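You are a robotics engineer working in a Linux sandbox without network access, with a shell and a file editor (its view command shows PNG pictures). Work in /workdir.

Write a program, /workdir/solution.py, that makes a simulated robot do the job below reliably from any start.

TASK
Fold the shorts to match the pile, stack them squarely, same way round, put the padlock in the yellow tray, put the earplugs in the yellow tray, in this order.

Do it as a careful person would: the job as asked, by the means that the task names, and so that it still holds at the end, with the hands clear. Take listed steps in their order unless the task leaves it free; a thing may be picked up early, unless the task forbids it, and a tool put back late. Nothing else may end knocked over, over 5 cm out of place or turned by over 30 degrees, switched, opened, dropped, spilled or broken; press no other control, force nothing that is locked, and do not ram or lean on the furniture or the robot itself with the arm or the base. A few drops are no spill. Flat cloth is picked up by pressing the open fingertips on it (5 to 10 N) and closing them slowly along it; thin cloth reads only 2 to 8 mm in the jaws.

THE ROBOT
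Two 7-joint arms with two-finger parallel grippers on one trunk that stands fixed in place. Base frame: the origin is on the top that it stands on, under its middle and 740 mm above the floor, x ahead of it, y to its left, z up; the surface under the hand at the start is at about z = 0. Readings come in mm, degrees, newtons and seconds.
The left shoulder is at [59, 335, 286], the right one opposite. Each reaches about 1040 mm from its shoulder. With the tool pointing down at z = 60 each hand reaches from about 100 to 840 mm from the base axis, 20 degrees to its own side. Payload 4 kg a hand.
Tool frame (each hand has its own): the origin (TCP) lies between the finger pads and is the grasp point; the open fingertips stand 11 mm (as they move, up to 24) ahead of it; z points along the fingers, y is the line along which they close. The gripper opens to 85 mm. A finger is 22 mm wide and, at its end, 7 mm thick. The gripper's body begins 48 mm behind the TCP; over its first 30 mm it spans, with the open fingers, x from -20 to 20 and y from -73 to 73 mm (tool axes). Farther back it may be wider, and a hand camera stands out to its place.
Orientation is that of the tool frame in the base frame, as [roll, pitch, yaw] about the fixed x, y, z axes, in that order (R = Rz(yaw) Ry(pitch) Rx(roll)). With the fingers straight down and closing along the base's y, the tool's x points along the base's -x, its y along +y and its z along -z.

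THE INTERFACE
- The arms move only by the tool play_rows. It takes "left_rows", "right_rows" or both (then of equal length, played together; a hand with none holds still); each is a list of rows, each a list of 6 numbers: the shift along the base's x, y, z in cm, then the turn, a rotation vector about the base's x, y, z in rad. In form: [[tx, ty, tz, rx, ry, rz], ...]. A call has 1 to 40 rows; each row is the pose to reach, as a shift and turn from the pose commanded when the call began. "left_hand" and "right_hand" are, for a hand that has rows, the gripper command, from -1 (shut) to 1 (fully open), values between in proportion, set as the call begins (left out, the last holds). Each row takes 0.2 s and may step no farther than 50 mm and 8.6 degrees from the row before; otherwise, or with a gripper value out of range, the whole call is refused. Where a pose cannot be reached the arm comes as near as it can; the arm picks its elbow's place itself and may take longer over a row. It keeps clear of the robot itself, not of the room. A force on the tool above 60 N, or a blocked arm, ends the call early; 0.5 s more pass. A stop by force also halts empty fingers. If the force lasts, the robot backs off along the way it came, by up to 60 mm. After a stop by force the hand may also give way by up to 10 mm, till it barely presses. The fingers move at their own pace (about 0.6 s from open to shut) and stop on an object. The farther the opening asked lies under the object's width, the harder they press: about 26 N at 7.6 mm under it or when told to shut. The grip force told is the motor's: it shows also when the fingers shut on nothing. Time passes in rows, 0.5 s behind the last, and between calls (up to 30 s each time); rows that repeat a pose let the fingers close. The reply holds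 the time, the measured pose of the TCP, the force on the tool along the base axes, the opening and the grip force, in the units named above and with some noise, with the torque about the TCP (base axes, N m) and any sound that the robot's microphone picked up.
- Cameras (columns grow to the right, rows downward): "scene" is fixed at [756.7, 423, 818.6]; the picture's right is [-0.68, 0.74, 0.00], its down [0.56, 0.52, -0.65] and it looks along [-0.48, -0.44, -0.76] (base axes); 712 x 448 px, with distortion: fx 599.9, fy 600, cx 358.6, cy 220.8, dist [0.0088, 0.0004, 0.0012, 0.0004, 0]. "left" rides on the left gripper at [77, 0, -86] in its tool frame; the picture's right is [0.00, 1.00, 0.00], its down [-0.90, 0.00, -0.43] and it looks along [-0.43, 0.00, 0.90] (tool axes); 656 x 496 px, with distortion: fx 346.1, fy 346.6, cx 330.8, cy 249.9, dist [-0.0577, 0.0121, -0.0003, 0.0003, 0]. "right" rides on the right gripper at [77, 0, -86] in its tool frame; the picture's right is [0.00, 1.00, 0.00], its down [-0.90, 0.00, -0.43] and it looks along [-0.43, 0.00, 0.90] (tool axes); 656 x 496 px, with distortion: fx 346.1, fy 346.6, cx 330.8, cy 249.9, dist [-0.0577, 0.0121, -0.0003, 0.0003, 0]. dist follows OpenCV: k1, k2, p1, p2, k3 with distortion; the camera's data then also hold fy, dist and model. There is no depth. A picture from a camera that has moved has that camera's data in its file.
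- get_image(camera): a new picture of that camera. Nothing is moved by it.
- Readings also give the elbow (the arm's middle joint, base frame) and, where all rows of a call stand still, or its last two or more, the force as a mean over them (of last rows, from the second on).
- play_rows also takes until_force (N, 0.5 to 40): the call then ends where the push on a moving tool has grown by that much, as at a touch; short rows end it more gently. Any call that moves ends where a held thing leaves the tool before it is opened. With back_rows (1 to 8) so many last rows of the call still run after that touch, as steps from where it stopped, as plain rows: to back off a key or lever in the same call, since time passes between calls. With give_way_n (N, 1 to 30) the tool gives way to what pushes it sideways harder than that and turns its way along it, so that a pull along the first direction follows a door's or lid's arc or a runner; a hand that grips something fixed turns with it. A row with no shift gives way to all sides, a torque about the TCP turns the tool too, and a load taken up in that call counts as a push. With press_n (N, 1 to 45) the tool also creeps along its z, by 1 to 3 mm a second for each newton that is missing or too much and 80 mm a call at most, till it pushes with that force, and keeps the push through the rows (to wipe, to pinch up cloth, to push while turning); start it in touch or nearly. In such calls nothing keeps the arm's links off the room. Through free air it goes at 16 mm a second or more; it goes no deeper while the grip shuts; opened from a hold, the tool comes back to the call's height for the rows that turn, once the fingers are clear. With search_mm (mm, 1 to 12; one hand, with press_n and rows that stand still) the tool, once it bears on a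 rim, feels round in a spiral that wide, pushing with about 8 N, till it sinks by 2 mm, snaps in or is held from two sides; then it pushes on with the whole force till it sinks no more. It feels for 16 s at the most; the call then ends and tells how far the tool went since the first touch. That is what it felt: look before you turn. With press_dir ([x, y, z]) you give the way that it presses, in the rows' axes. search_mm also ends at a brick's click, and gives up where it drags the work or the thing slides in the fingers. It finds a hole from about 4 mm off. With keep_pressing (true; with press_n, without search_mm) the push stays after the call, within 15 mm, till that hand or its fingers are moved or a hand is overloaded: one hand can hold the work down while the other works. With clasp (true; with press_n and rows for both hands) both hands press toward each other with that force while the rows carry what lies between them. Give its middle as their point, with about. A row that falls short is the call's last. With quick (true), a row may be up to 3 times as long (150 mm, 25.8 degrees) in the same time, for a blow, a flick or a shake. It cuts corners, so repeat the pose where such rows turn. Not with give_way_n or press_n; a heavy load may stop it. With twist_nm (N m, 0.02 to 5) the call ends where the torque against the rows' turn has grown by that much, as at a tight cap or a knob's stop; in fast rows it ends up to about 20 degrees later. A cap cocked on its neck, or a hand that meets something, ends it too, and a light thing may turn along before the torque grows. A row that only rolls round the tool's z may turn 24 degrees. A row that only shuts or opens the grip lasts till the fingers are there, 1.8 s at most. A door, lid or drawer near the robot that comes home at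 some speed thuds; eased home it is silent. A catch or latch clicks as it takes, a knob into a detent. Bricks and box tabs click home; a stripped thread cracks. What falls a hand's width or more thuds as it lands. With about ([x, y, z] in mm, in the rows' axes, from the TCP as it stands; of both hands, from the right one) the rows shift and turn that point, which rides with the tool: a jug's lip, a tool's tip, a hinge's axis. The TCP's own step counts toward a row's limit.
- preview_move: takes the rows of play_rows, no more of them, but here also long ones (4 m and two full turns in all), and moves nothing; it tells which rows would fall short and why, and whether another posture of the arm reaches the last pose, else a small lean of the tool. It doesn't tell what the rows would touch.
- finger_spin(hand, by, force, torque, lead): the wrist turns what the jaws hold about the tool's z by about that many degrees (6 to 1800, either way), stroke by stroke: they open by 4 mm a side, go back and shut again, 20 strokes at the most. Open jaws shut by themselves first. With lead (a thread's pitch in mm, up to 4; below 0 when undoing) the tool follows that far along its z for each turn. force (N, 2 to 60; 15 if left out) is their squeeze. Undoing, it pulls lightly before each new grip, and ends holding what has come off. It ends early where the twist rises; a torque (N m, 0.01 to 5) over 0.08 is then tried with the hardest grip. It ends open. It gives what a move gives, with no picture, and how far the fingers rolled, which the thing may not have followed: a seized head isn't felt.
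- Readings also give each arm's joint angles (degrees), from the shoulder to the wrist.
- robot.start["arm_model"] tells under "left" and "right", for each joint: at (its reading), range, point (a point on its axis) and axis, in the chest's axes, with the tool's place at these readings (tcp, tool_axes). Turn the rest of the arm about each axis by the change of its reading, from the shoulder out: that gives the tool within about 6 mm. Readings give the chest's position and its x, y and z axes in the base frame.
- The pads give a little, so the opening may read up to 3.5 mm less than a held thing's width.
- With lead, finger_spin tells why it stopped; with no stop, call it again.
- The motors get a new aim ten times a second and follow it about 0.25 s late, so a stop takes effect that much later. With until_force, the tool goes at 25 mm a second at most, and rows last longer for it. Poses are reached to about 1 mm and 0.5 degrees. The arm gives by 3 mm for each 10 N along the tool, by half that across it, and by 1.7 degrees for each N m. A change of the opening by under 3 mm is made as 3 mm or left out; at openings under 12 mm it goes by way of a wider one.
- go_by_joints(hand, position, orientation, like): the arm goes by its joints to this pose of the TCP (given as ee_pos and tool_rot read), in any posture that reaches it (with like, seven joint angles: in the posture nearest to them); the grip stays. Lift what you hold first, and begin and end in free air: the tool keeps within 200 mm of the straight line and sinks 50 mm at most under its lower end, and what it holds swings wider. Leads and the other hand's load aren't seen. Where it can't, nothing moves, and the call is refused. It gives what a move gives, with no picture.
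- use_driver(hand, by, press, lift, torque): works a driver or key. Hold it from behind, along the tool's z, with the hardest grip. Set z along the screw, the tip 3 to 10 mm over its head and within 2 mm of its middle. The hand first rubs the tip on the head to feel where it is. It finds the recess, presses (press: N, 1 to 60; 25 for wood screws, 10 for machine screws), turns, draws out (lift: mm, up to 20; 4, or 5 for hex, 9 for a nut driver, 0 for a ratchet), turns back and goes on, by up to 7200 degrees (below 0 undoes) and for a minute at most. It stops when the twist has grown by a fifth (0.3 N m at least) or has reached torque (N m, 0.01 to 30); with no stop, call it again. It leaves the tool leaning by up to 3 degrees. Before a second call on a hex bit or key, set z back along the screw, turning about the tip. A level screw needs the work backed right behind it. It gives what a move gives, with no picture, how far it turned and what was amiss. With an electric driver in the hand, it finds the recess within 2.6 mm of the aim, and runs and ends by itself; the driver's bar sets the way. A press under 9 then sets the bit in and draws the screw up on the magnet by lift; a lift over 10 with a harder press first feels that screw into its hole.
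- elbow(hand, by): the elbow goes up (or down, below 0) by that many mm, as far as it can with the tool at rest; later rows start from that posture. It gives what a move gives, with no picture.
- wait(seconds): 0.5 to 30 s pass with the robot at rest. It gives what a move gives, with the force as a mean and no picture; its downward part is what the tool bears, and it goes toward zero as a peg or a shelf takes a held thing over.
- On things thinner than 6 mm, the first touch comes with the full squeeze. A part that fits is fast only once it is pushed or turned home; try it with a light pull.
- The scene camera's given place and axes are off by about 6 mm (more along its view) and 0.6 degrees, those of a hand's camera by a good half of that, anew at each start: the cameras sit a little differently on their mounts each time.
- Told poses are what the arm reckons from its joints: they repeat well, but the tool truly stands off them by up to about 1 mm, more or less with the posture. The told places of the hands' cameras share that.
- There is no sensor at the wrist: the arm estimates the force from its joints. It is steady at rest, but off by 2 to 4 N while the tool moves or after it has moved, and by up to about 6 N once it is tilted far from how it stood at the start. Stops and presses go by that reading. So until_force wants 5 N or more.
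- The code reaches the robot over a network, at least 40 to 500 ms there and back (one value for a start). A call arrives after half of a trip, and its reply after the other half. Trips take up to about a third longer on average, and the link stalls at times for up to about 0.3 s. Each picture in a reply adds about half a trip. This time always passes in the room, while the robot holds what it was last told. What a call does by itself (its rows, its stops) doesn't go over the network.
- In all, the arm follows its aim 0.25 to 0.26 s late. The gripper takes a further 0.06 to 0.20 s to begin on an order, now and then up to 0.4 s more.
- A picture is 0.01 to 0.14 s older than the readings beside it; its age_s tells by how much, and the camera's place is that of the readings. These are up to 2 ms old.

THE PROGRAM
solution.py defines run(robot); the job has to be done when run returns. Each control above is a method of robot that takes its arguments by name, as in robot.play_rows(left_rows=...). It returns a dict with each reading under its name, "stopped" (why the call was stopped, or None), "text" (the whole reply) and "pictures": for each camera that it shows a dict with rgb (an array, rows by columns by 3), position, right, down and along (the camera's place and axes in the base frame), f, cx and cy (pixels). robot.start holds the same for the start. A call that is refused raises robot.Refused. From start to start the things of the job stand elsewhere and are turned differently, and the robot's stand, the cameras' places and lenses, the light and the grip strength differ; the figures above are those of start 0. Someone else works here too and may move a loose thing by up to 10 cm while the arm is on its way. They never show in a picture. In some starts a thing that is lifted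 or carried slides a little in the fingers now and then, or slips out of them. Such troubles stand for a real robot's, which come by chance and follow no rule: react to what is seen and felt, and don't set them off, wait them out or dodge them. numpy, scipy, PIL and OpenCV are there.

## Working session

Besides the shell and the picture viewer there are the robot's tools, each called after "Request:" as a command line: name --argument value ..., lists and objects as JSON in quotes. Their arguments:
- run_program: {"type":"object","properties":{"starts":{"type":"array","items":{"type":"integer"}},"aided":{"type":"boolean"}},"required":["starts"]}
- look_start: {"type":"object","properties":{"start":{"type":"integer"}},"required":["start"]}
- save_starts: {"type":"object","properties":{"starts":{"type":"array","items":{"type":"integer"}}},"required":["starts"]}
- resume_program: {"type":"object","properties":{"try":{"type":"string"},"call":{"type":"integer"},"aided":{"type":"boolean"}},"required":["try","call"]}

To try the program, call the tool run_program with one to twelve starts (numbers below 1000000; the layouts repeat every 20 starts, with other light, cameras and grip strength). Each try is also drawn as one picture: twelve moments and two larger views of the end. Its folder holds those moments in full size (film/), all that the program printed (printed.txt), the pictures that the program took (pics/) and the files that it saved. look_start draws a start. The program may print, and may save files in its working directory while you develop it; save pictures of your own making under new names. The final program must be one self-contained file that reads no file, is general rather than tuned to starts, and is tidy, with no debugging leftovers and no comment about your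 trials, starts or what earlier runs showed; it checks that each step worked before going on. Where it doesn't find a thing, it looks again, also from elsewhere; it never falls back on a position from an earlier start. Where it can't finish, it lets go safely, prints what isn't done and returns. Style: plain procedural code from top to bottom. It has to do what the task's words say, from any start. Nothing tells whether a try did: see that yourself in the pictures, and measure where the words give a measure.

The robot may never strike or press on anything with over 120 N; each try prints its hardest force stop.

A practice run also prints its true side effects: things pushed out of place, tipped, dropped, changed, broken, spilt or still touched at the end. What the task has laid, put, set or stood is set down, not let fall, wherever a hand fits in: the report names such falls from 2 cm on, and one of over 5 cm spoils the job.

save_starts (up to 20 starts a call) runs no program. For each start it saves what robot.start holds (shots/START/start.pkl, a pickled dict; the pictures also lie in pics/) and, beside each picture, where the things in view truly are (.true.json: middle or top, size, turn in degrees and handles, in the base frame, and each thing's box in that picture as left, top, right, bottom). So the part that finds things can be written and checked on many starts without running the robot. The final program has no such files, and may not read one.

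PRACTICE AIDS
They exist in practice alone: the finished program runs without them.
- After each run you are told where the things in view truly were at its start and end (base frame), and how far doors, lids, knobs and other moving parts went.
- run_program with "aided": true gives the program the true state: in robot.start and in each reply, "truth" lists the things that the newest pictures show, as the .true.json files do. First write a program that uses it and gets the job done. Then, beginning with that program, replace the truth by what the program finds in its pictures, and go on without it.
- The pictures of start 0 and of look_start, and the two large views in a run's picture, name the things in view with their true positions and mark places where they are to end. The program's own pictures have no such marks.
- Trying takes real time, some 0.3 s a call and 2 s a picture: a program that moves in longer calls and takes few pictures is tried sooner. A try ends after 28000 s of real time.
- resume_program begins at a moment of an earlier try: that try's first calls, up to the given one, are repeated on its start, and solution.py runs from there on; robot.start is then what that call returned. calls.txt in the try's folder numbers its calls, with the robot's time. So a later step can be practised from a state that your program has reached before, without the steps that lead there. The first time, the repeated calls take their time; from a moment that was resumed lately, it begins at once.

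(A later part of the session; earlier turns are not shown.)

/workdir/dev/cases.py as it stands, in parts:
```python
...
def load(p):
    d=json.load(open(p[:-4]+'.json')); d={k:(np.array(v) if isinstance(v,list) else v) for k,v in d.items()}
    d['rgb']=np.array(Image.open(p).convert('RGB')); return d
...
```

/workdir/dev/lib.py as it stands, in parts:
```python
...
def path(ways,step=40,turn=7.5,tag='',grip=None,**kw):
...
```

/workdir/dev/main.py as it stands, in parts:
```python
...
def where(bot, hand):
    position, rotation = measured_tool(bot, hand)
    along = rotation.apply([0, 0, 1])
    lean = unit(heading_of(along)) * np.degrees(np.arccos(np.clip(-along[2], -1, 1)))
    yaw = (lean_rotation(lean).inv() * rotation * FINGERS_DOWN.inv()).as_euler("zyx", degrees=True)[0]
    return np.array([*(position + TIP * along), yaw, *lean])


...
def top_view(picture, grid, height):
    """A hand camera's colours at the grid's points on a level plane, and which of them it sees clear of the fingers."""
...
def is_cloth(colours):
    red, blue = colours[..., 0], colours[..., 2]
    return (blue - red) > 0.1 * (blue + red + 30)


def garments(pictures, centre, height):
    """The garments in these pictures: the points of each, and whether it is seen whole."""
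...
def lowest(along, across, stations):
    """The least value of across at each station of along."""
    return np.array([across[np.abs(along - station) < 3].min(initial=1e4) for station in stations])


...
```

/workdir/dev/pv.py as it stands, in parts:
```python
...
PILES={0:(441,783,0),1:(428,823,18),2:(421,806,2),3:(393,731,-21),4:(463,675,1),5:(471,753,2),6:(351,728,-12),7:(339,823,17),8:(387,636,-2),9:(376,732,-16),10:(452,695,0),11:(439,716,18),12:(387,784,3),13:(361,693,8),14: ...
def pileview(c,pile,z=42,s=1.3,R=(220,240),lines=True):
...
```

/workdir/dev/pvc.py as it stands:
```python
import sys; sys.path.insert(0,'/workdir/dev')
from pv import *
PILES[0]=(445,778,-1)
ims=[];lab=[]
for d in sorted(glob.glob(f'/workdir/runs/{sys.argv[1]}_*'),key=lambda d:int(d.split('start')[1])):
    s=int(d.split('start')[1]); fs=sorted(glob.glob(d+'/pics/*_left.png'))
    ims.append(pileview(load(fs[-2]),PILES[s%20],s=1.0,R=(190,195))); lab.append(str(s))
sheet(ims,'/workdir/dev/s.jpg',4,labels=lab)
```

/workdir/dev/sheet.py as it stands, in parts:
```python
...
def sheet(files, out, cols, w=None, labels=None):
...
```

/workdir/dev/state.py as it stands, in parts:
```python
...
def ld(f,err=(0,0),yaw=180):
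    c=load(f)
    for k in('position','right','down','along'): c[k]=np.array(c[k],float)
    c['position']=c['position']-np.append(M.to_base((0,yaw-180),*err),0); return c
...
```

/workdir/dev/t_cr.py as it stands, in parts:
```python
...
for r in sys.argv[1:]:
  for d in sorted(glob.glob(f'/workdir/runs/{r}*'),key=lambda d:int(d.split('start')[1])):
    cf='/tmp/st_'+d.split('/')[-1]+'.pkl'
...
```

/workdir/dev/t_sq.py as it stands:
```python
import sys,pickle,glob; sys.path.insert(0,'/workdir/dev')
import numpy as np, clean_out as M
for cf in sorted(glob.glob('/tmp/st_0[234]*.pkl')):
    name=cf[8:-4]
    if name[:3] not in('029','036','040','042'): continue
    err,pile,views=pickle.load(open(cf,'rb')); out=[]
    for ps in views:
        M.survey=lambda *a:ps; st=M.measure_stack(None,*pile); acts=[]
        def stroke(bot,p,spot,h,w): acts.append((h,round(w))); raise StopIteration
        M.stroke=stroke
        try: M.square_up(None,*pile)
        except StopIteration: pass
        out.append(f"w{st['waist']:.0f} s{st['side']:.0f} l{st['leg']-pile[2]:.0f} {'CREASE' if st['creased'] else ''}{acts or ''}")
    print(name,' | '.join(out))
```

Request:
run_program --starts '[168,169,170,171,172,173,174,175,176,177,178,179]'

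```text
start 168: the program ran to its end; ended at 208 s after 118 calls; force stops 0; side effects: none; picture: runs/049_start168/film.png
truly, at the start (base frame, mm): blue work shorts middle [372.0, 95.0, 3.0], its own corners (two of the hem, then the upper outer ends) [[610.0, -222.0, 7.0], [610.0, 412.0, 7.0], [130.0, 293.0, 7.0], [131.0, -100.0, 11.0]], the middle of its top edge [130.0, 95.0, 2.0], 100% lying open; padlock middle [612.0, -283.0, 9.0], turned -137.0 degrees; issue tray top [380.0, -295.0, 4.0], turned 90.0 degrees; earplugs middle [512.0, -266.0, 10.0], turned 79.0 degrees; yellow tray middle [380.0, -295.0, 13.0], turned 90.0 degrees
truly, at the end (base frame, mm): blue work shorts middle [401.0, 621.0, 43.0], its own corners (two of the hem, then the upper outer ends) [[337.0, 768.0, 33.0], [315.0, 782.0, 3.0], [258.0, 683.0, 38.0], [258.0, 661.0, 51.0]], the middle of its top edge [262.0, 487.0, 34.0], 31% lying open; padlock middle [407.0, -295.0, 13.0], turned 0.0 degrees; issue tray top [380.0, -295.0, 4.0], turned 90.0 degrees; earplugs middle [350.0, -295.0, 14.0], turned 180.0 degrees; yellow tray middle [380.0, -295.0, 13.0], turned 90.0 degrees; folded blue shorts middle [387.0, 637.0, 24.0], turned 88.0 degrees; folded blue shorts middle [393.0, 642.0, 8.0], turned 86.0 degrees
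Done.

start 169: the program ran to its end; ended at 208 s after 127 calls; force stops 0; side effects: none; picture: runs/049_start169/film.png
truly, at the start (base frame, mm): blue work shorts middle [372.0, 195.0, 3.0], its own corners (two of the hem, then the upper outer ends) [[610.0, -122.0, 7.0], [610.0, 512.0, 7.0], [130.0, 393.0, 7.0], [131.0, 0.0, 11.0]], the middle of its top edge [130.0, 195.0, 2.0], 100% lying open; padlock middle [591.0, -268.0, 9.0], turned -6.0 degrees; issue tray top [380.0, -195.0, 4.0], turned 90.0 degrees; earplugs middle [514.0, -188.0, 10.0], turned -129.0 degrees; yellow tray middle [380.0, -195.0, 13.0], turned 90.0 degrees
truly, at the end (base frame, mm): blue work shorts middle [382.0, 714.0, 42.0], its own corners (two of the hem, then the upper outer ends) [[367.0, 882.0, 33.0], [344.0, 908.0, 23.0], [259.0, 800.0, 34.0], [251.0, 795.0, 49.0]], the middle of its top edge [214.0, 615.0, 34.0], 31% lying open; padlock middle [410.0, -195.0, 13.0], turned 0.0 degrees; issue tray top [380.0, -195.0, 4.0], turned 90.0 degrees; earplugs middle [352.0, -197.0, 14.0], turned 0.0 degrees; yellow tray middle [380.0, -195.0, 13.0], turned 90.0 degrees; folded blue shorts middle [377.0, 733.0, 24.0], turned 74.0 degrees; folded blue shorts middle [383.0, 737.0, 8.0], turned 71.0 degrees
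Done.

start 170: the program ran to its end; ended at 249 s after 119 calls; force stops 0; side effects: none; picture: runs/049_start170/film.png
truly, at the start (base frame, mm): blue work shorts middle [372.0, 195.0, 3.0], its own corners (two of the hem, then the upper outer ends) [[610.0, -122.0, 7.0], [610.0, 512.0, 7.0], [130.0, 393.0, 7.0], [131.0, 0.0, 11.0]], the middle of its top edge [130.0, 195.0, 2.0], 100% lying open; padlock middle [580.0, -224.0, 9.0], turned 19.0 degrees; issue tray top [380.0, -195.0, 4.0], turned 90.0 degrees; earplugs middle [496.0, -201.0, 10.0], turned -168.0 degrees; yellow tray middle [380.0, -195.0, 13.0], turned 90.0 degrees
truly, at the end (base frame, mm): blue work shorts middle [460.0, 678.0, 42.0], its own corners (two of the hem, then the upper outer ends) [[392.0, 837.0, 33.0], [381.0, 858.0, 19.0], [319.0, 736.0, 46.0], [318.0, 710.0, 56.0]], the middle of its top edge [312.0, 547.0, 37.0], 31% lying open; padlock middle [406.0, -193.0, 13.0], turned 180.0 degrees; issue tray top [380.0, -195.0, 4.0], turned 90.0 degrees; earplugs middle [351.0, -195.0, 14.0], turned -180.0 degrees; yellow tray middle [380.0, -195.0, 13.0], turned 90.0 degrees; folded blue shorts middle [453.0, 696.0, 24.0], turned 90.0 degrees; folded blue shorts middle [458.0, 702.0, 8.0], turned 87.0 degrees
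Done.

start 171: the program ran to its end; ended at 271 s after 129 calls; force stops 0; side effects: none; picture: runs/049_start171/film.png
truly, at the start (base frame, mm): blue work shorts middle [372.0, 195.0, 3.0], its own corners (two of the hem, then the upper outer ends) [[610.0, -122.0, 7.0], [610.0, 512.0, 7.0], [130.0, 393.0, 7.0], [131.0, 0.0, 11.0]], the middle of its top edge [130.0, 195.0, 2.0], 100% lying open; padlock middle [555.0, -269.0, 9.0], turned -85.0 degrees; issue tray top [380.0, -195.0, 4.0], turned 90.0 degrees; earplugs middle [562.0, -195.0, 10.0], turned 31.0 degrees; yellow tray middle [380.0, -195.0, 13.0], turned 90.0 degrees
truly, at the end (base frame, mm): blue work shorts middle [461.0, 710.0, 41.0], its own corners (two of the hem, then the upper outer ends) [[346.0, 842.0, 35.0], [322.0, 839.0, 37.0], [300.0, 721.0, 37.0], [306.0, 708.0, 47.0]], the middle of its top edge [362.0, 535.0, 43.0], 31% lying open; padlock middle [411.0, -198.0, 13.0], turned -1.0 degrees; issue tray top [380.0, -195.0, 4.0], turned 90.0 degrees; earplugs middle [352.0, -195.0, 14.0], turned -180.0 degrees; yellow tray middle [380.0, -195.0, 13.0], turned 90.0 degrees; folded blue shorts middle [440.0, 718.0, 24.0], turned 108.0 degrees; folded blue shorts middle [443.0, 724.0, 8.0], turned 106.0 degrees
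Done.

start 172: the program ran to its end; ended at 275 s after 159 calls; force stops 0; side effects: none; picture: runs/049_start172/film.png
truly, at the start (base frame, mm): blue work shorts middle [372.0, 295.0, 3.0], its own corners (two of the hem, then the upper outer ends) [[610.0, -22.0, 7.0], [610.0, 612.0, 7.0], [130.0, 493.0, 7.0], [131.0, 100.0, 11.0]], the middle of its top edge [130.0, 295.0, 2.0], 100% lying open; padlock middle [554.0, -108.0, 9.0], turned 1.0 degrees; issue tray top [380.0, -95.0, 4.0], turned 90.0 degrees; earplugs middle [403.0, -260.0, 10.0], turned 161.0 degrees; yellow tray middle [380.0, -95.0, 13.0], turned 90.0 degrees
truly, at the end (base frame, mm): blue work shorts middle [401.0, 765.0, 40.0], its own corners (two of the hem, then the upper outer ends) [[349.0, 907.0, 33.0], [330.0, 937.0, 33.0], [222.0, 787.0, 20.0], [233.0, 800.0, 52.0]], the middle of its top edge [258.0, 618.0, 55.0], 33% lying open; padlock middle [409.0, -96.0, 13.0], turned -1.0 degrees; issue tray top [380.0, -95.0, 4.0], turned 90.0 degrees; earplugs middle [352.0, -95.0, 14.0], turned -180.0 degrees; yellow tray middle [380.0, -95.0, 13.0], turned 90.0 degrees; folded blue shorts middle [389.0, 786.0, 24.0], turned 94.0 degrees; folded blue shorts middle [393.0, 791.0, 8.0], turned 91.0 degrees
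Done.

start 173: the program ran to its end; ended at 212 s after 127 calls; force stops 0; side effects: none; picture: runs/049_start173/film.png
truly, at the start (base frame, mm): blue work shorts middle [372.0, 195.0, 3.0], its own corners (two of the hem, then the upper outer ends) [[610.0, -122.0, 7.0], [610.0, 512.0, 7.0], [130.0, 393.0, 7.0], [131.0, 0.0, 11.0]], the middle of its top edge [130.0, 195.0, 2.0], 100% lying open; padlock middle [520.0, -165.0, 9.0], turned -173.0 degrees; issue tray top [380.0, -195.0, 4.0], turned 90.0 degrees; earplugs middle [576.0, -249.0, 10.0], turned 38.0 degrees; yellow tray middle [380.0, -195.0, 13.0], turned 90.0 degrees
truly, at the end (base frame, mm): blue work shorts middle [376.0, 677.0, 42.0], its own corners (two of the hem, then the upper outer ends) [[283.0, 813.0, 33.0], [270.0, 839.0, 16.0], [225.0, 714.0, 37.0], [228.0, 698.0, 51.0]], the middle of its top edge [262.0, 522.0, 34.0], 30% lying open; padlock middle [409.0, -194.0, 13.0], turned -179.0 degrees; issue tray top [380.0, -195.0, 4.0], turned 90.0 degrees; earplugs middle [351.0, -196.0, 14.0], turned 179.0 degrees; yellow tray middle [380.0, -195.0, 13.0], turned 90.0 degrees; folded blue shorts middle [362.0, 694.0, 24.0], turned 98.0 degrees; folded blue shorts middle [366.0, 701.0, 8.0], turned 96.0 degrees
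Done.

start 174: the program ran to its end; ended at 188 s after 110 calls; force stops 0; side effects: none; picture: runs/049_start174/film.png
truly, at the start (base frame, mm): blue work shorts middle [372.0, 295.0, 3.0], its own corners (two of the hem, then the upper outer ends) [[610.0, -22.0, 7.0], [610.0, 612.0, 7.0], [130.0, 493.0, 7.0], [131.0, 100.0, 11.0]], the middle of its top edge [130.0, 295.0, 2.0], 100% lying open; padlock middle [514.0, -76.0, 9.0], turned 47.0 degrees; issue tray top [380.0, -95.0, 4.0], turned 90.0 degrees; earplugs middle [589.0, -198.0, 10.0], turned 44.0 degrees; yellow tray middle [380.0, -95.0, 13.0], turned 90.0 degrees
truly, at the end (base frame, mm): blue work shorts middle [418.0, 767.0, 43.0], its own corners (two of the hem, then the upper outer ends) [[333.0, 904.0, 33.0], [318.0, 930.0, 27.0], [259.0, 811.0, 36.0], [267.0, 784.0, 57.0]], the middle of its top edge [290.0, 615.0, 38.0], 31% lying open; padlock middle [410.0, -93.0, 13.0], turned -179.0 degrees; issue tray top [380.0, -95.0, 4.0], turned 90.0 degrees; earplugs middle [352.0, -95.0, 14.0], turned 180.0 degrees; yellow tray middle [380.0, -95.0, 13.0], turned 90.0 degrees; folded blue shorts middle [398.0, 780.0, 24.0], turned 97.0 degrees; folded blue shorts middle [402.0, 786.0, 8.0], turned 94.0 degrees
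Done.

start 175: the program ran to its end; ended at 238 s after 119 calls; force stops 0; side effects: none; picture: runs/049_start175/film.png
truly, at the start (base frame, mm): blue work shorts middle [372.0, 295.0, 3.0], its own corners (two of the hem, then the upper outer ends) [[610.0, -22.0, 7.0], [610.0, 612.0, 7.0], [130.0, 493.0, 7.0], [131.0, 100.0, 11.0]], the middle of its top edge [130.0, 295.0, 2.0], 100% lying open; padlock middle [510.0, -99.0, 9.0], turned 86.0 degrees; issue tray top [380.0, -95.0, 4.0], turned 90.0 degrees; earplugs middle [495.0, -232.0, 10.0], turned -135.0 degrees; yellow tray middle [380.0, -95.0, 13.0], turned 90.0 degrees
truly, at the end (base frame, mm): blue work shorts middle [448.0, 780.0, 42.0], its own corners (two of the hem, then the upper outer ends) [[372.0, 942.0, 34.0], [349.0, 948.0, 38.0], [298.0, 814.0, 34.0], [298.0, 808.0, 57.0]], the middle of its top edge [318.0, 628.0, 47.0], 30% lying open; padlock middle [410.0, -93.0, 13.0], turned -179.0 degrees; issue tray top [380.0, -95.0, 4.0], turned 90.0 degrees; earplugs middle [352.0, -94.0, 14.0], turned 0.0 degrees; yellow tray middle [380.0, -95.0, 13.0], turned 90.0 degrees; folded blue shorts middle [431.0, 794.0, 24.0], turned 94.0 degrees; folded blue shorts middle [436.0, 800.0, 8.0], turned 92.0 degrees
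Done.

start 176: the program ran to its end; ended at 199 s after 119 calls; force stops 0; side effects: none; picture: runs/049_start176/film.png
truly, at the start (base frame, mm): blue work shorts middle [372.0, 295.0, 3.0], its own corners (two of the hem, then the upper outer ends) [[610.0, -22.0, 7.0], [610.0, 612.0, 7.0], [130.0, 493.0, 7.0], [131.0, 100.0, 11.0]], the middle of its top edge [130.0, 295.0, 2.0], 100% lying open; padlock middle [524.0, -200.0, 9.0], turned -96.0 degrees; issue tray top [380.0, -95.0, 4.0], turned 90.0 degrees; earplugs middle [592.0, -117.0, 10.0], turned 100.0 degrees; yellow tray middle [380.0, -95.0, 13.0], turned 90.0 degrees
truly, at the end (base frame, mm): blue work shorts middle [406.0, 797.0, 41.0], its own corners (two of the hem, then the upper outer ends) [[310.0, 945.0, 30.0], [287.0, 949.0, 28.0], [256.0, 833.0, 34.0], [259.0, 817.0, 55.0]], the middle of its top edge [289.0, 641.0, 40.0], 30% lying open; padlock middle [411.0, -96.0, 13.0], turned -1.0 degrees; issue tray top [380.0, -95.0, 4.0], turned 90.0 degrees; earplugs middle [352.0, -95.0, 14.0], turned 180.0 degrees; yellow tray middle [380.0, -95.0, 13.0], turned 90.0 degrees; folded blue shorts middle [392.0, 810.0, 24.0], turned 98.0 degrees; folded blue shorts middle [396.0, 816.0, 8.0], turned 95.0 degrees
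Done.

start 177: the program ran to its end; ended at 215 s after 129 calls; force stops 0; side effects: none; picture: runs/049_start177/film.png
truly, at the start (base frame, mm): blue work shorts middle [372.0, 195.0, 3.0], its own corners (two of the hem, then the upper outer ends) [[610.0, -122.0, 7.0], [610.0, 512.0, 7.0], [130.0, 393.0, 7.0], [131.0, 0.0, 11.0]], the middle of its top edge [130.0, 195.0, 2.0], 100% lying open; padlock middle [524.0, -198.0, 9.0], turned -12.0 degrees; issue tray top [380.0, -195.0, 4.0], turned 90.0 degrees; earplugs middle [606.0, -202.0, 10.0], turned -118.0 degrees; yellow tray middle [380.0, -195.0, 13.0], turned 90.0 degrees
truly, at the end (base frame, mm): blue work shorts middle [462.0, 718.0, 41.0], its own corners (two of the hem, then the upper outer ends) [[340.0, 835.0, 33.0], [321.0, 860.0, 24.0], [307.0, 710.0, 34.0], [307.0, 701.0, 53.0]], the middle of its top edge [385.0, 536.0, 45.0], 31% lying open; padlock middle [410.0, -197.0, 13.0], turned -1.0 degrees; issue tray top [380.0, -195.0, 4.0], turned 90.0 degrees; earplugs middle [352.0, -197.0, 14.0], turned 0.0 degrees; yellow tray middle [380.0, -195.0, 13.0], turned 90.0 degrees; folded blue shorts middle [438.0, 729.0, 24.0], turned 111.0 degrees; folded blue shorts middle [440.0, 736.0, 8.0], turned 108.0 degrees
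Done.

start 178: the program ran to its end; ended at 199 s after 111 calls; force stops 0; side effects: none; picture: runs/049_start178/film.png
truly, at the start (base frame, mm): blue work shorts middle [372.0, 295.0, 3.0], its own corners (two of the hem, then the upper outer ends) [[610.0, -22.0, 7.0], [610.0, 612.0, 7.0], [130.0, 493.0, 7.0], [131.0, 100.0, 11.0]], the middle of its top edge [130.0, 295.0, 2.0], 100% lying open; padlock middle [546.0, -60.0, 9.0], turned 103.0 degrees; issue tray top [380.0, -95.0, 4.0], turned 90.0 degrees; earplugs middle [472.0, -255.0, 10.0], turned 173.0 degrees; yellow tray middle [380.0, -95.0, 13.0], turned 90.0 degrees
truly, at the end (base frame, mm): blue work shorts middle [407.0, 824.0, 41.0], its own corners (two of the hem, then the upper outer ends) [[307.0, 967.0, 33.0], [289.0, 975.0, 23.0], [250.0, 845.0, 36.0], [254.0, 840.0, 49.0]], the middle of its top edge [297.0, 657.0, 44.0], 31% lying open; padlock middle [410.0, -93.0, 13.0], turned -178.0 degrees; issue tray top [380.0, -95.0, 4.0], turned 90.0 degrees; earplugs middle [351.0, -95.0, 14.0], turned 180.0 degrees; yellow tray middle [380.0, -95.0, 13.0], turned 90.0 degrees; folded blue shorts middle [384.0, 834.0, 24.0], turned 102.0 degrees; folded blue shorts middle [388.0, 840.0, 8.0], turned 99.0 degrees
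Done.

start 179: the program ran to its end; ended at 214 s after 119 calls; force stops 0; side effects: none; picture: runs/049_start179/film.png
truly, at the start (base frame, mm): blue work shorts middle [372.0, 295.0, 3.0], its own corners (two of the hem, then the upper outer ends) [[610.0, -22.0, 7.0], [610.0, 612.0, 7.0], [130.0, 493.0, 7.0], [131.0, 100.0, 11.0]], the middle of its top edge [130.0, 295.0, 2.0], 100% lying open; padlock middle [513.0, -200.0, 9.0], turned -44.0 degrees; issue tray top [380.0, -95.0, 4.0], turned 90.0 degrees; earplugs middle [518.0, -95.0, 10.0], turned -21.0 degrees; yellow tray middle [380.0, -95.0, 13.0], turned 90.0 degrees
truly, at the end (base frame, mm): blue work shorts middle [407.0, 785.0, 41.0], its own corners (two of the hem, then the upper outer ends) [[317.0, 924.0, 34.0], [296.0, 949.0, 27.0], [257.0, 829.0, 35.0], [259.0, 812.0, 54.0]], the middle of its top edge [276.0, 635.0, 40.0], 31% lying open; padlock middle [409.0, -97.0, 13.0], turned 0.0 degrees; issue tray top [380.0, -95.0, 4.0], turned 90.0 degrees; earplugs middle [352.0, -93.0, 14.0], turned 0.0 degrees; yellow tray middle [380.0, -95.0, 13.0], turned 90.0 degrees; folded blue shorts middle [392.0, 801.0, 24.0], turned 95.0 degrees; folded blue shorts middle [397.0, 807.0, 8.0], turned 93.0 degrees
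Done.
```

```bash
cd /workdir && python3 dev/pvc.py 049; cat <<EOF | python3 dev/ev.py
168 387 637 88 337 768 315 782 258 683 258 661 262 487
169 377 733 74 367 882 344 908 259 800 251 795 214 615
170 453 696 90 392 837 381 858 319 736 318 710 312 547
171 440 718 108 346 842 322 839 300 721 306 708 362 535
172 389 786 94 349 907 330 937 222 787 233 800 258 618
173 362 694 98 283 813 270 839 225 714 228 698 262 522
174 398 780 97 333 904 318 930 259 811 267 784 290 615
175 431 794 94 372 942 349 948 298 814 298 808 318 628
176 392 810 98 310 945 287 949 256 833 259 817 289 641
177 438 729 111 340 835 321 860 307 710 307 701 385 536
178 384 834 102 307 967 289 975 250 845 254 840 297 657
179 392 801 95 317 924 296 949 257 829 259 812 276 635
EOF
for s in $(seq 168 179); do echo $s left $(ls runs/049_start$s/pics/*_left.png | wc -l) right $(ls runs/049_start$s/pics/*_right.png | wc -l) calls $(wc -l < runs/049_start$s/calls.txt); done
```

```text
168 [-55,129] [-77,142] [-131,41] [-130,19] [-120,-154]  waist out -8  right out -4  left out -16  width 296
169 [-51,140] [-80,159] [-132,32] [-138,25] [-124,-158]  waist out -1  right out 0  left out 1  width 317
170 [-61,141] [-72,162] [-134,40] [-135,14] [-141,-149]  waist out 2  right out -9  left out 4  width 311
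171 [-51,147] [-75,152] [-132,46] [-131,32] [-131,-150]  waist out -7  right out -8  left out -6  width 302
172 [-31,123] [-48,155] [-167,13] [-155,25] [-142,-158]  waist out 28  right out 0  left out -3  width 313
173 [-62,129] [-71,156] [-133,39] [-132,23] [-123,-156]  waist out -6  right out -2  left out -2  width 312
174 [-49,131] [-61,159] [-134,48] [-130,20] [-127,-151]  waist out -5  right out -7  left out 1  width 310
175 [-49,152] [-71,159] [-131,29] [-132,23] [-124,-158]  waist out -7  right out 0  left out 1  width 317
176 [-62,145] [-85,152] [-131,42] [-131,25] [-126,-153]  waist out -8  right out -5  left out -6  width 305
177 [-54,134] [-62,164] [-129,29] [-132,21] [-119,-161]  waist out -7  right out 3  left out 6  width 325
178 [-48,146] [-64,158] [-129,39] [-126,33] [-122,-155]  waist out -10  right out -3  left out 0  width 313
179 [-64,129] [-83,156] [-132,40] [-132,23] [-130,-155]  waist out -7  right out -3  left out -2  width 311
168 left 16 right 22 calls 118
169 left 18 right 22 calls 127
170 left 14 right 25 calls 119
171 left 14 right 29 calls 129
172 left 26 right 22 calls 159
173 left 16 right 26 calls 127
174 left 14 right 22 calls 110
175 left 16 right 22 calls 119
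176 left 16 right 22 calls 119
177 left 16 right 27 calls 129
178 left 14 right 22 calls 111
179 left 16 right 22 calls 119
```

View /workdir/dev/s.jpg

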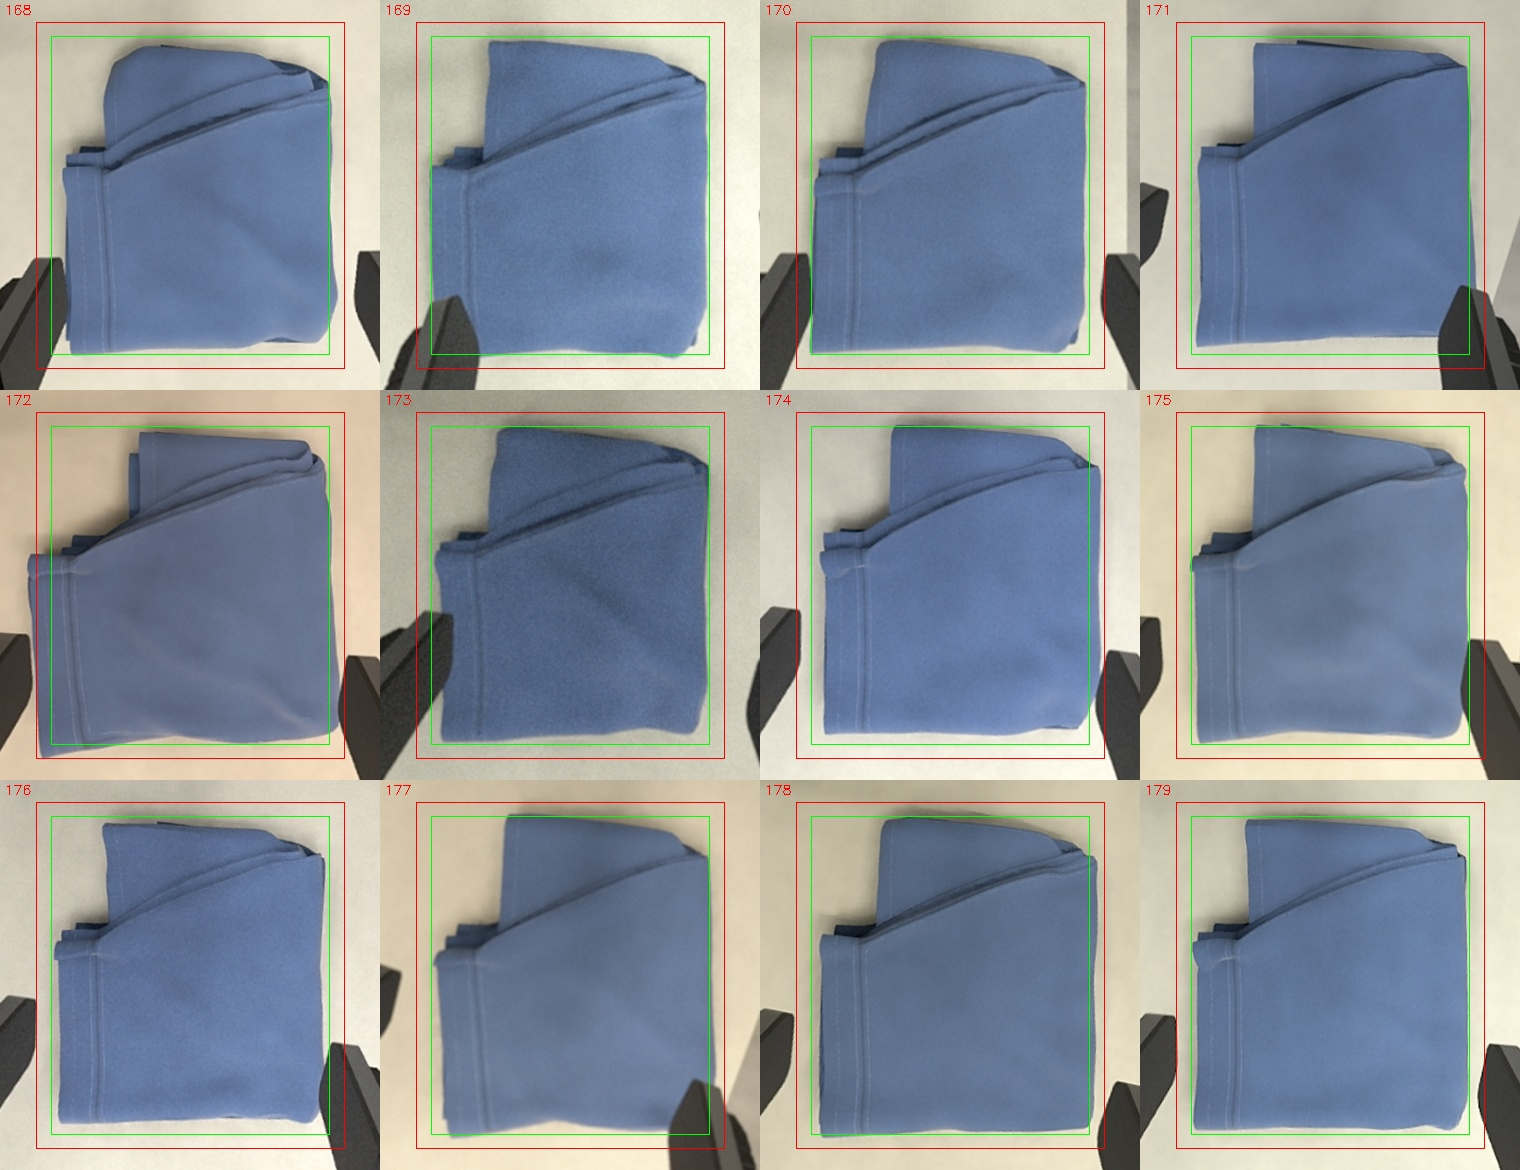

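```bash
cd /workdir && python3 dev/t_cr.py 049 >/dev/null; sed -i "s/if name\[:3\] not in(.*): continue/if name[:3] not in sys.argv[1:]: continue/" dev/t_sq.py; cp solution.py dev/clean_out.py; python3 dev/t_sq.py 049; python3 dev/state.py 049_start172; python3 - <<'EOF'
import sys; sys.path.insert(0,'/workdir/dev')
from pv import *
ims=[];lab=[]
for s in (172,):
    fs=sorted(glob.glob(f'/workdir/runs/049_start{s}/pics/*_left.png'))
    print([f[-12:-9] for f in fs])
    for f in fs[8:9]+fs[12::2]:
        ims.append(pileview(load(f),PILES[s%20],s=1.0,R=(190,195))); lab.append(str(s)+' '+f.split('/')[-1][:3])
sheet(ims,'/workdir/dev/s.jpg',4,labels=lab)
EOF
```

```text
049_start168 w6 s-6 l-10 [(90, 12)] | w6 s-2 l1 
049_start169 w7 s-12 l-5 [(90, 7)] | w7 s-10 l4 [(135, 15)] | w2 s-2 l5 
049_start170 w-3 s-0 l5 
049_start171 w2 s3 l-3 
049_start172 w-34 s5 l-2 CREASE[(250, 20)] | w-34 s5 l-2 [(0, 22)] | w-18 s-12 l-2 [(0, 15)] | w-8 s-23 l-2 CREASE[(250, 20)] | w-10 s-16 l-1 [(0, 9)] | w-8 s-21 l-2 CREASE[(250, 20)] | w-12 s-12 l-1 [(0, 11)]
049_start173 w7 s-6 l-7 [(90, 9)] | w7 s-3 l1 
049_start174 w8 s2 l0 
049_start175 w7 s-9 l5 [(135, 14)] | w6 s-2 l5 
049_start176 w6 s-7 l-10 [(90, 12)] | w6 s5 l-3 
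049_start177 w10 s-11 l8 [(135, 16)] | w11 s-6 l8 
049_start178 w7 s1 l4 
049_start179 w2 s-3 l-7 [(90, 9)] | w3 s1 l-0 
049_start172 [-3.9, -1.4] [257.0, 627.6] 2.3 268.5 308.6 | corner -32,9 leg -2 over 39 | corner -32,11 leg -2 over 39 | corner -17,-12 leg -2 over 31 | corner 1,-23 leg -2 over 28 | corner -3,-16 leg -1 over 26 | corner 1,-21 leg -2 over 26 | corner -7,-12 leg -1 over 25 | 
['000', '006', '008', '011', '025', '028', '030', '033', '035', '038', '040', '042', '072', '074', '082', '084', '091', '094', '101', '103', '110', '113', '120', '122', '129', '131']
```

View /workdir/dev/s.jpg

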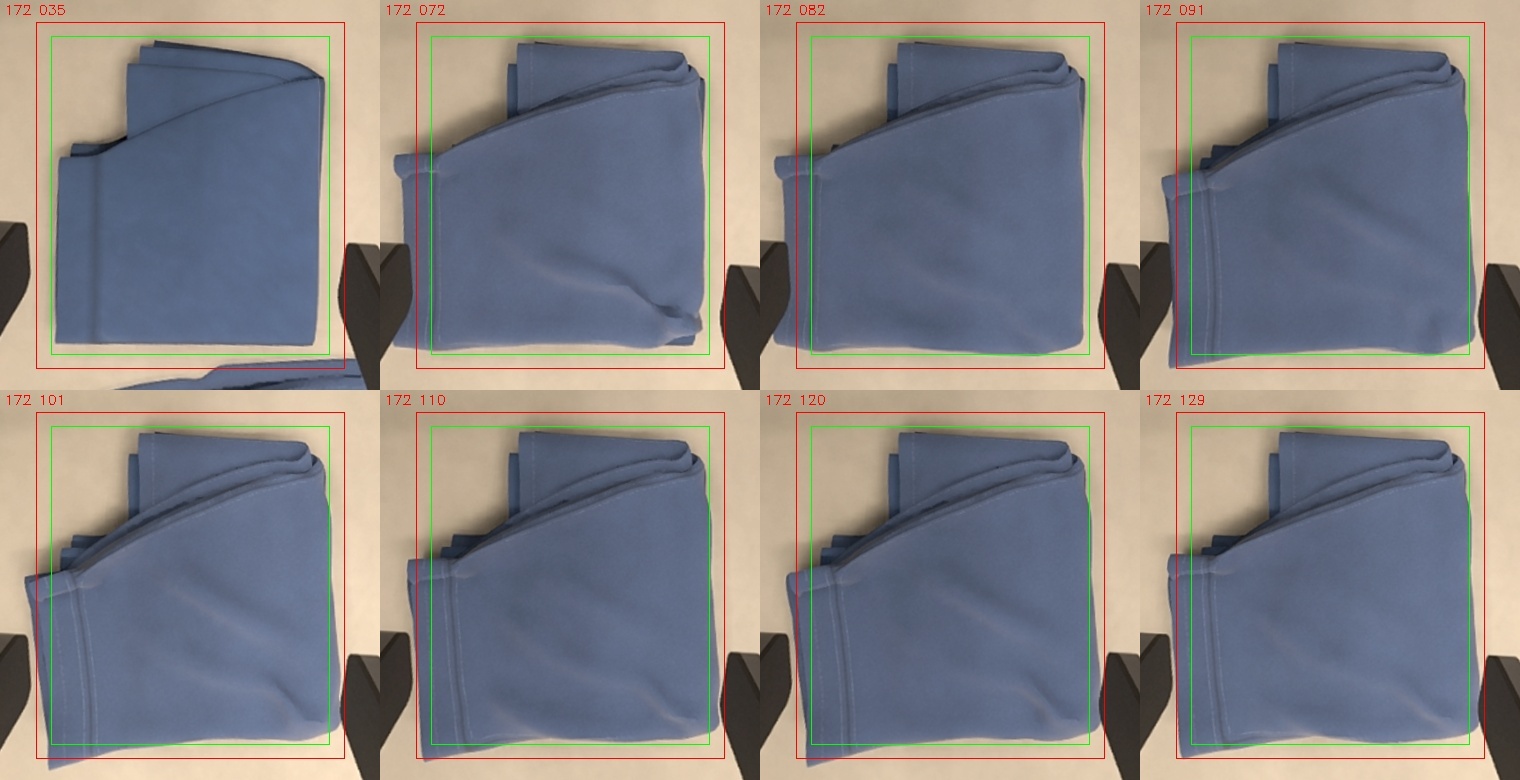

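```bash
cd /workdir && python3 - <<'EOF'
import sys; sys.path.insert(0,'/workdir/dev')
from state import *; from sheet import sheet
d='/workdir/runs/049_start172/pics/'
ims=[];lab=[]
for n in ('006','008','025','028','030','033','040','042'):
    c=load(d+n+'_left.png'); im=c['rgb'][...,::-1].copy()
    m=M.is_cloth(cv2.GaussianBlur(c['rgb'].astype('f4'),(0,0),.8))
    cs,_=cv2.findContours(m.astype('u1'),cv2.RETR_LIST,cv2.CHAIN_APPROX_NONE); cv2.drawContours(im,cs,-1,(0,255,255),1)
    ims.append(cv2.resize(im,None,fx=.75,fy=.75)); lab.append(n)
sheet(ims,'/workdir/dev/s.jpg',4,labels=lab)
ps=[ld(d+n+'_left.png',(-3.9,-1.4),270) for n in('040','042')]
for p,w in M.garments(ps,np.array([370,445]),8):
    print(len(p),w,p.min(0),p.max(0),M.lowest(p[:,1]-295,p[:,0],np.arange(20,160,10)))
EOF
```

```text
28115 True [136. 303.] [600. 609.] [230. 214. 202. 188. 176. 168. 160. 152. 146. 144. 142. 140. 138. 136.]
9170 False [248. 629.] [528. 769.] [10000. 10000. 10000. 10000. 10000. 10000. 10000. 10000. 10000. 10000.
 10000. 10000. 10000. 10000.]
```

View /workdir/dev/s.jpg

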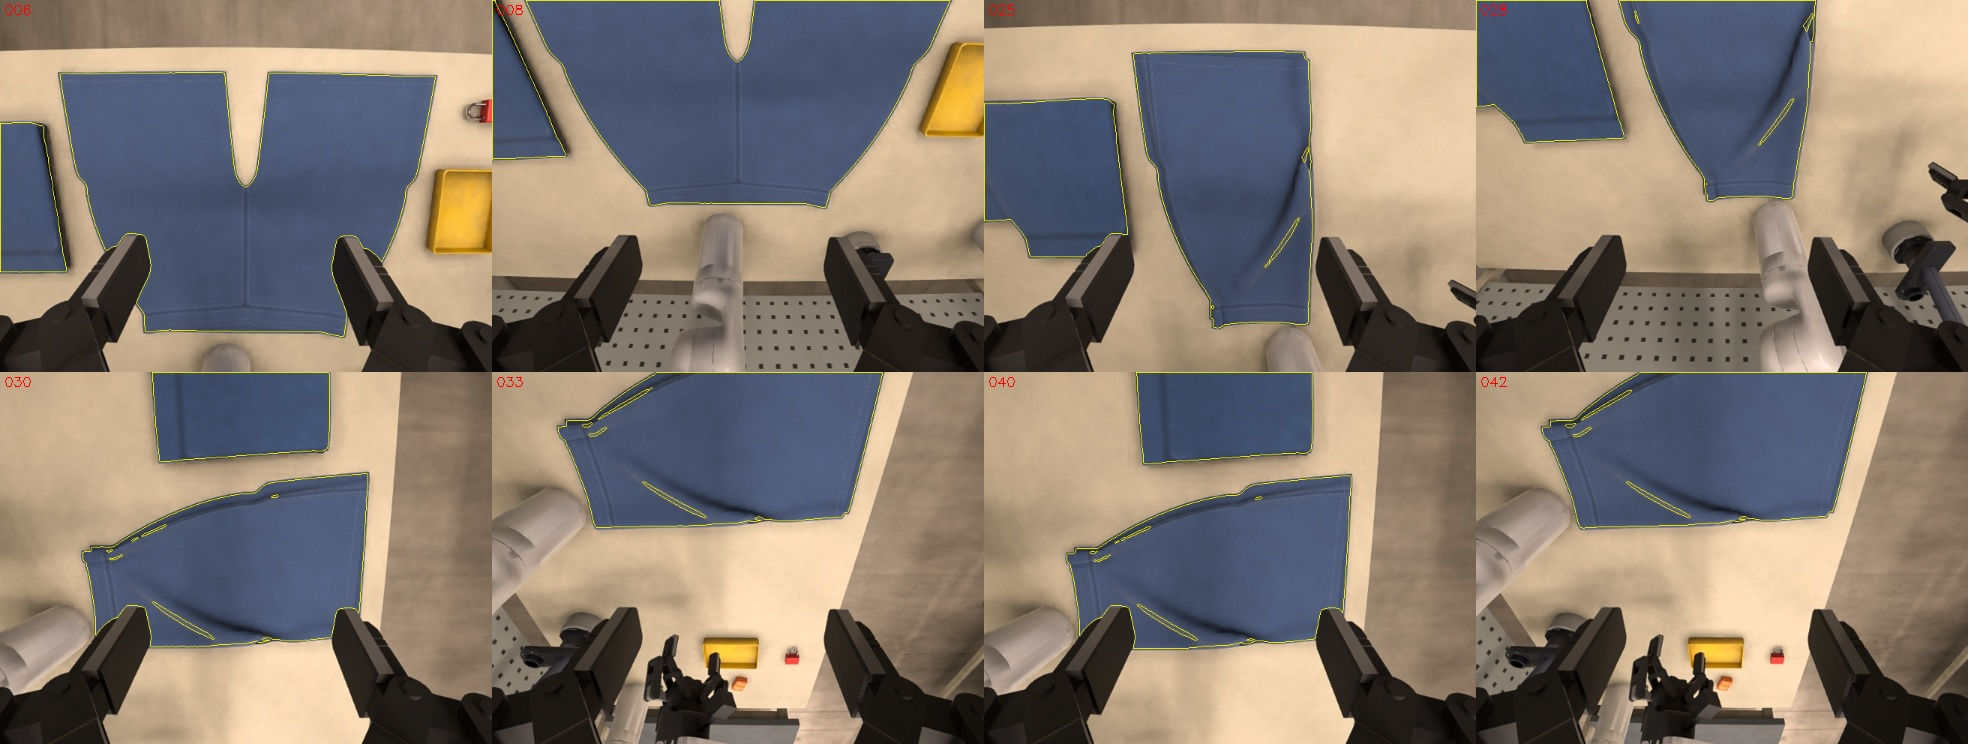

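```bash
cd /workdir && python3 - <<'EOF'
import sys; sys.path.insert(0,'/workdir/dev')
from state import *; from sheet import sheet
ims=[];lab=[]
for r in ('029','036','042','049'):
  for d in sorted(glob.glob(f'/workdir/runs/{r}*'),key=lambda d:int(d.split('start')[1])):
    fs=sorted(glob.glob(d+'/pics/*_left.png')); num=[int(f.split('/')[-1][:3]) for f in fs]
    i=next(k for k in range(2,len(fs)) if num[k]-num[k-1]>8)
    ps=[ld(f) for f in fs[i:i+2]]
    P=max([p for p,w in M.garments(ps,np.array((420,250)),8) if p[:,1].mean()<520],key=len)
    y0=P[:,1].min()
    g=np.dstack(np.meshgrid(np.arange(620,110,-2.2),np.arange(y0+325,y0-15,-2.2),indexing='ij'))
    (c0,s0),(c1,s1)=[M.top_view(p,g,8) for p in ps]
    im=np.where(s0[...,None],c0,c1); im=im*(140/np.median(im[...,2][M.is_cloth(im)]))
    ims.append(np.clip(im,0,255).astype('u1')[...,::-1].copy()); lab.append(d.split('/')[-1].replace('start',''))
sheet(ims,'/workdir/dev/s.jpg',12,labels=lab)
EOF
```

```text
(no output)
```

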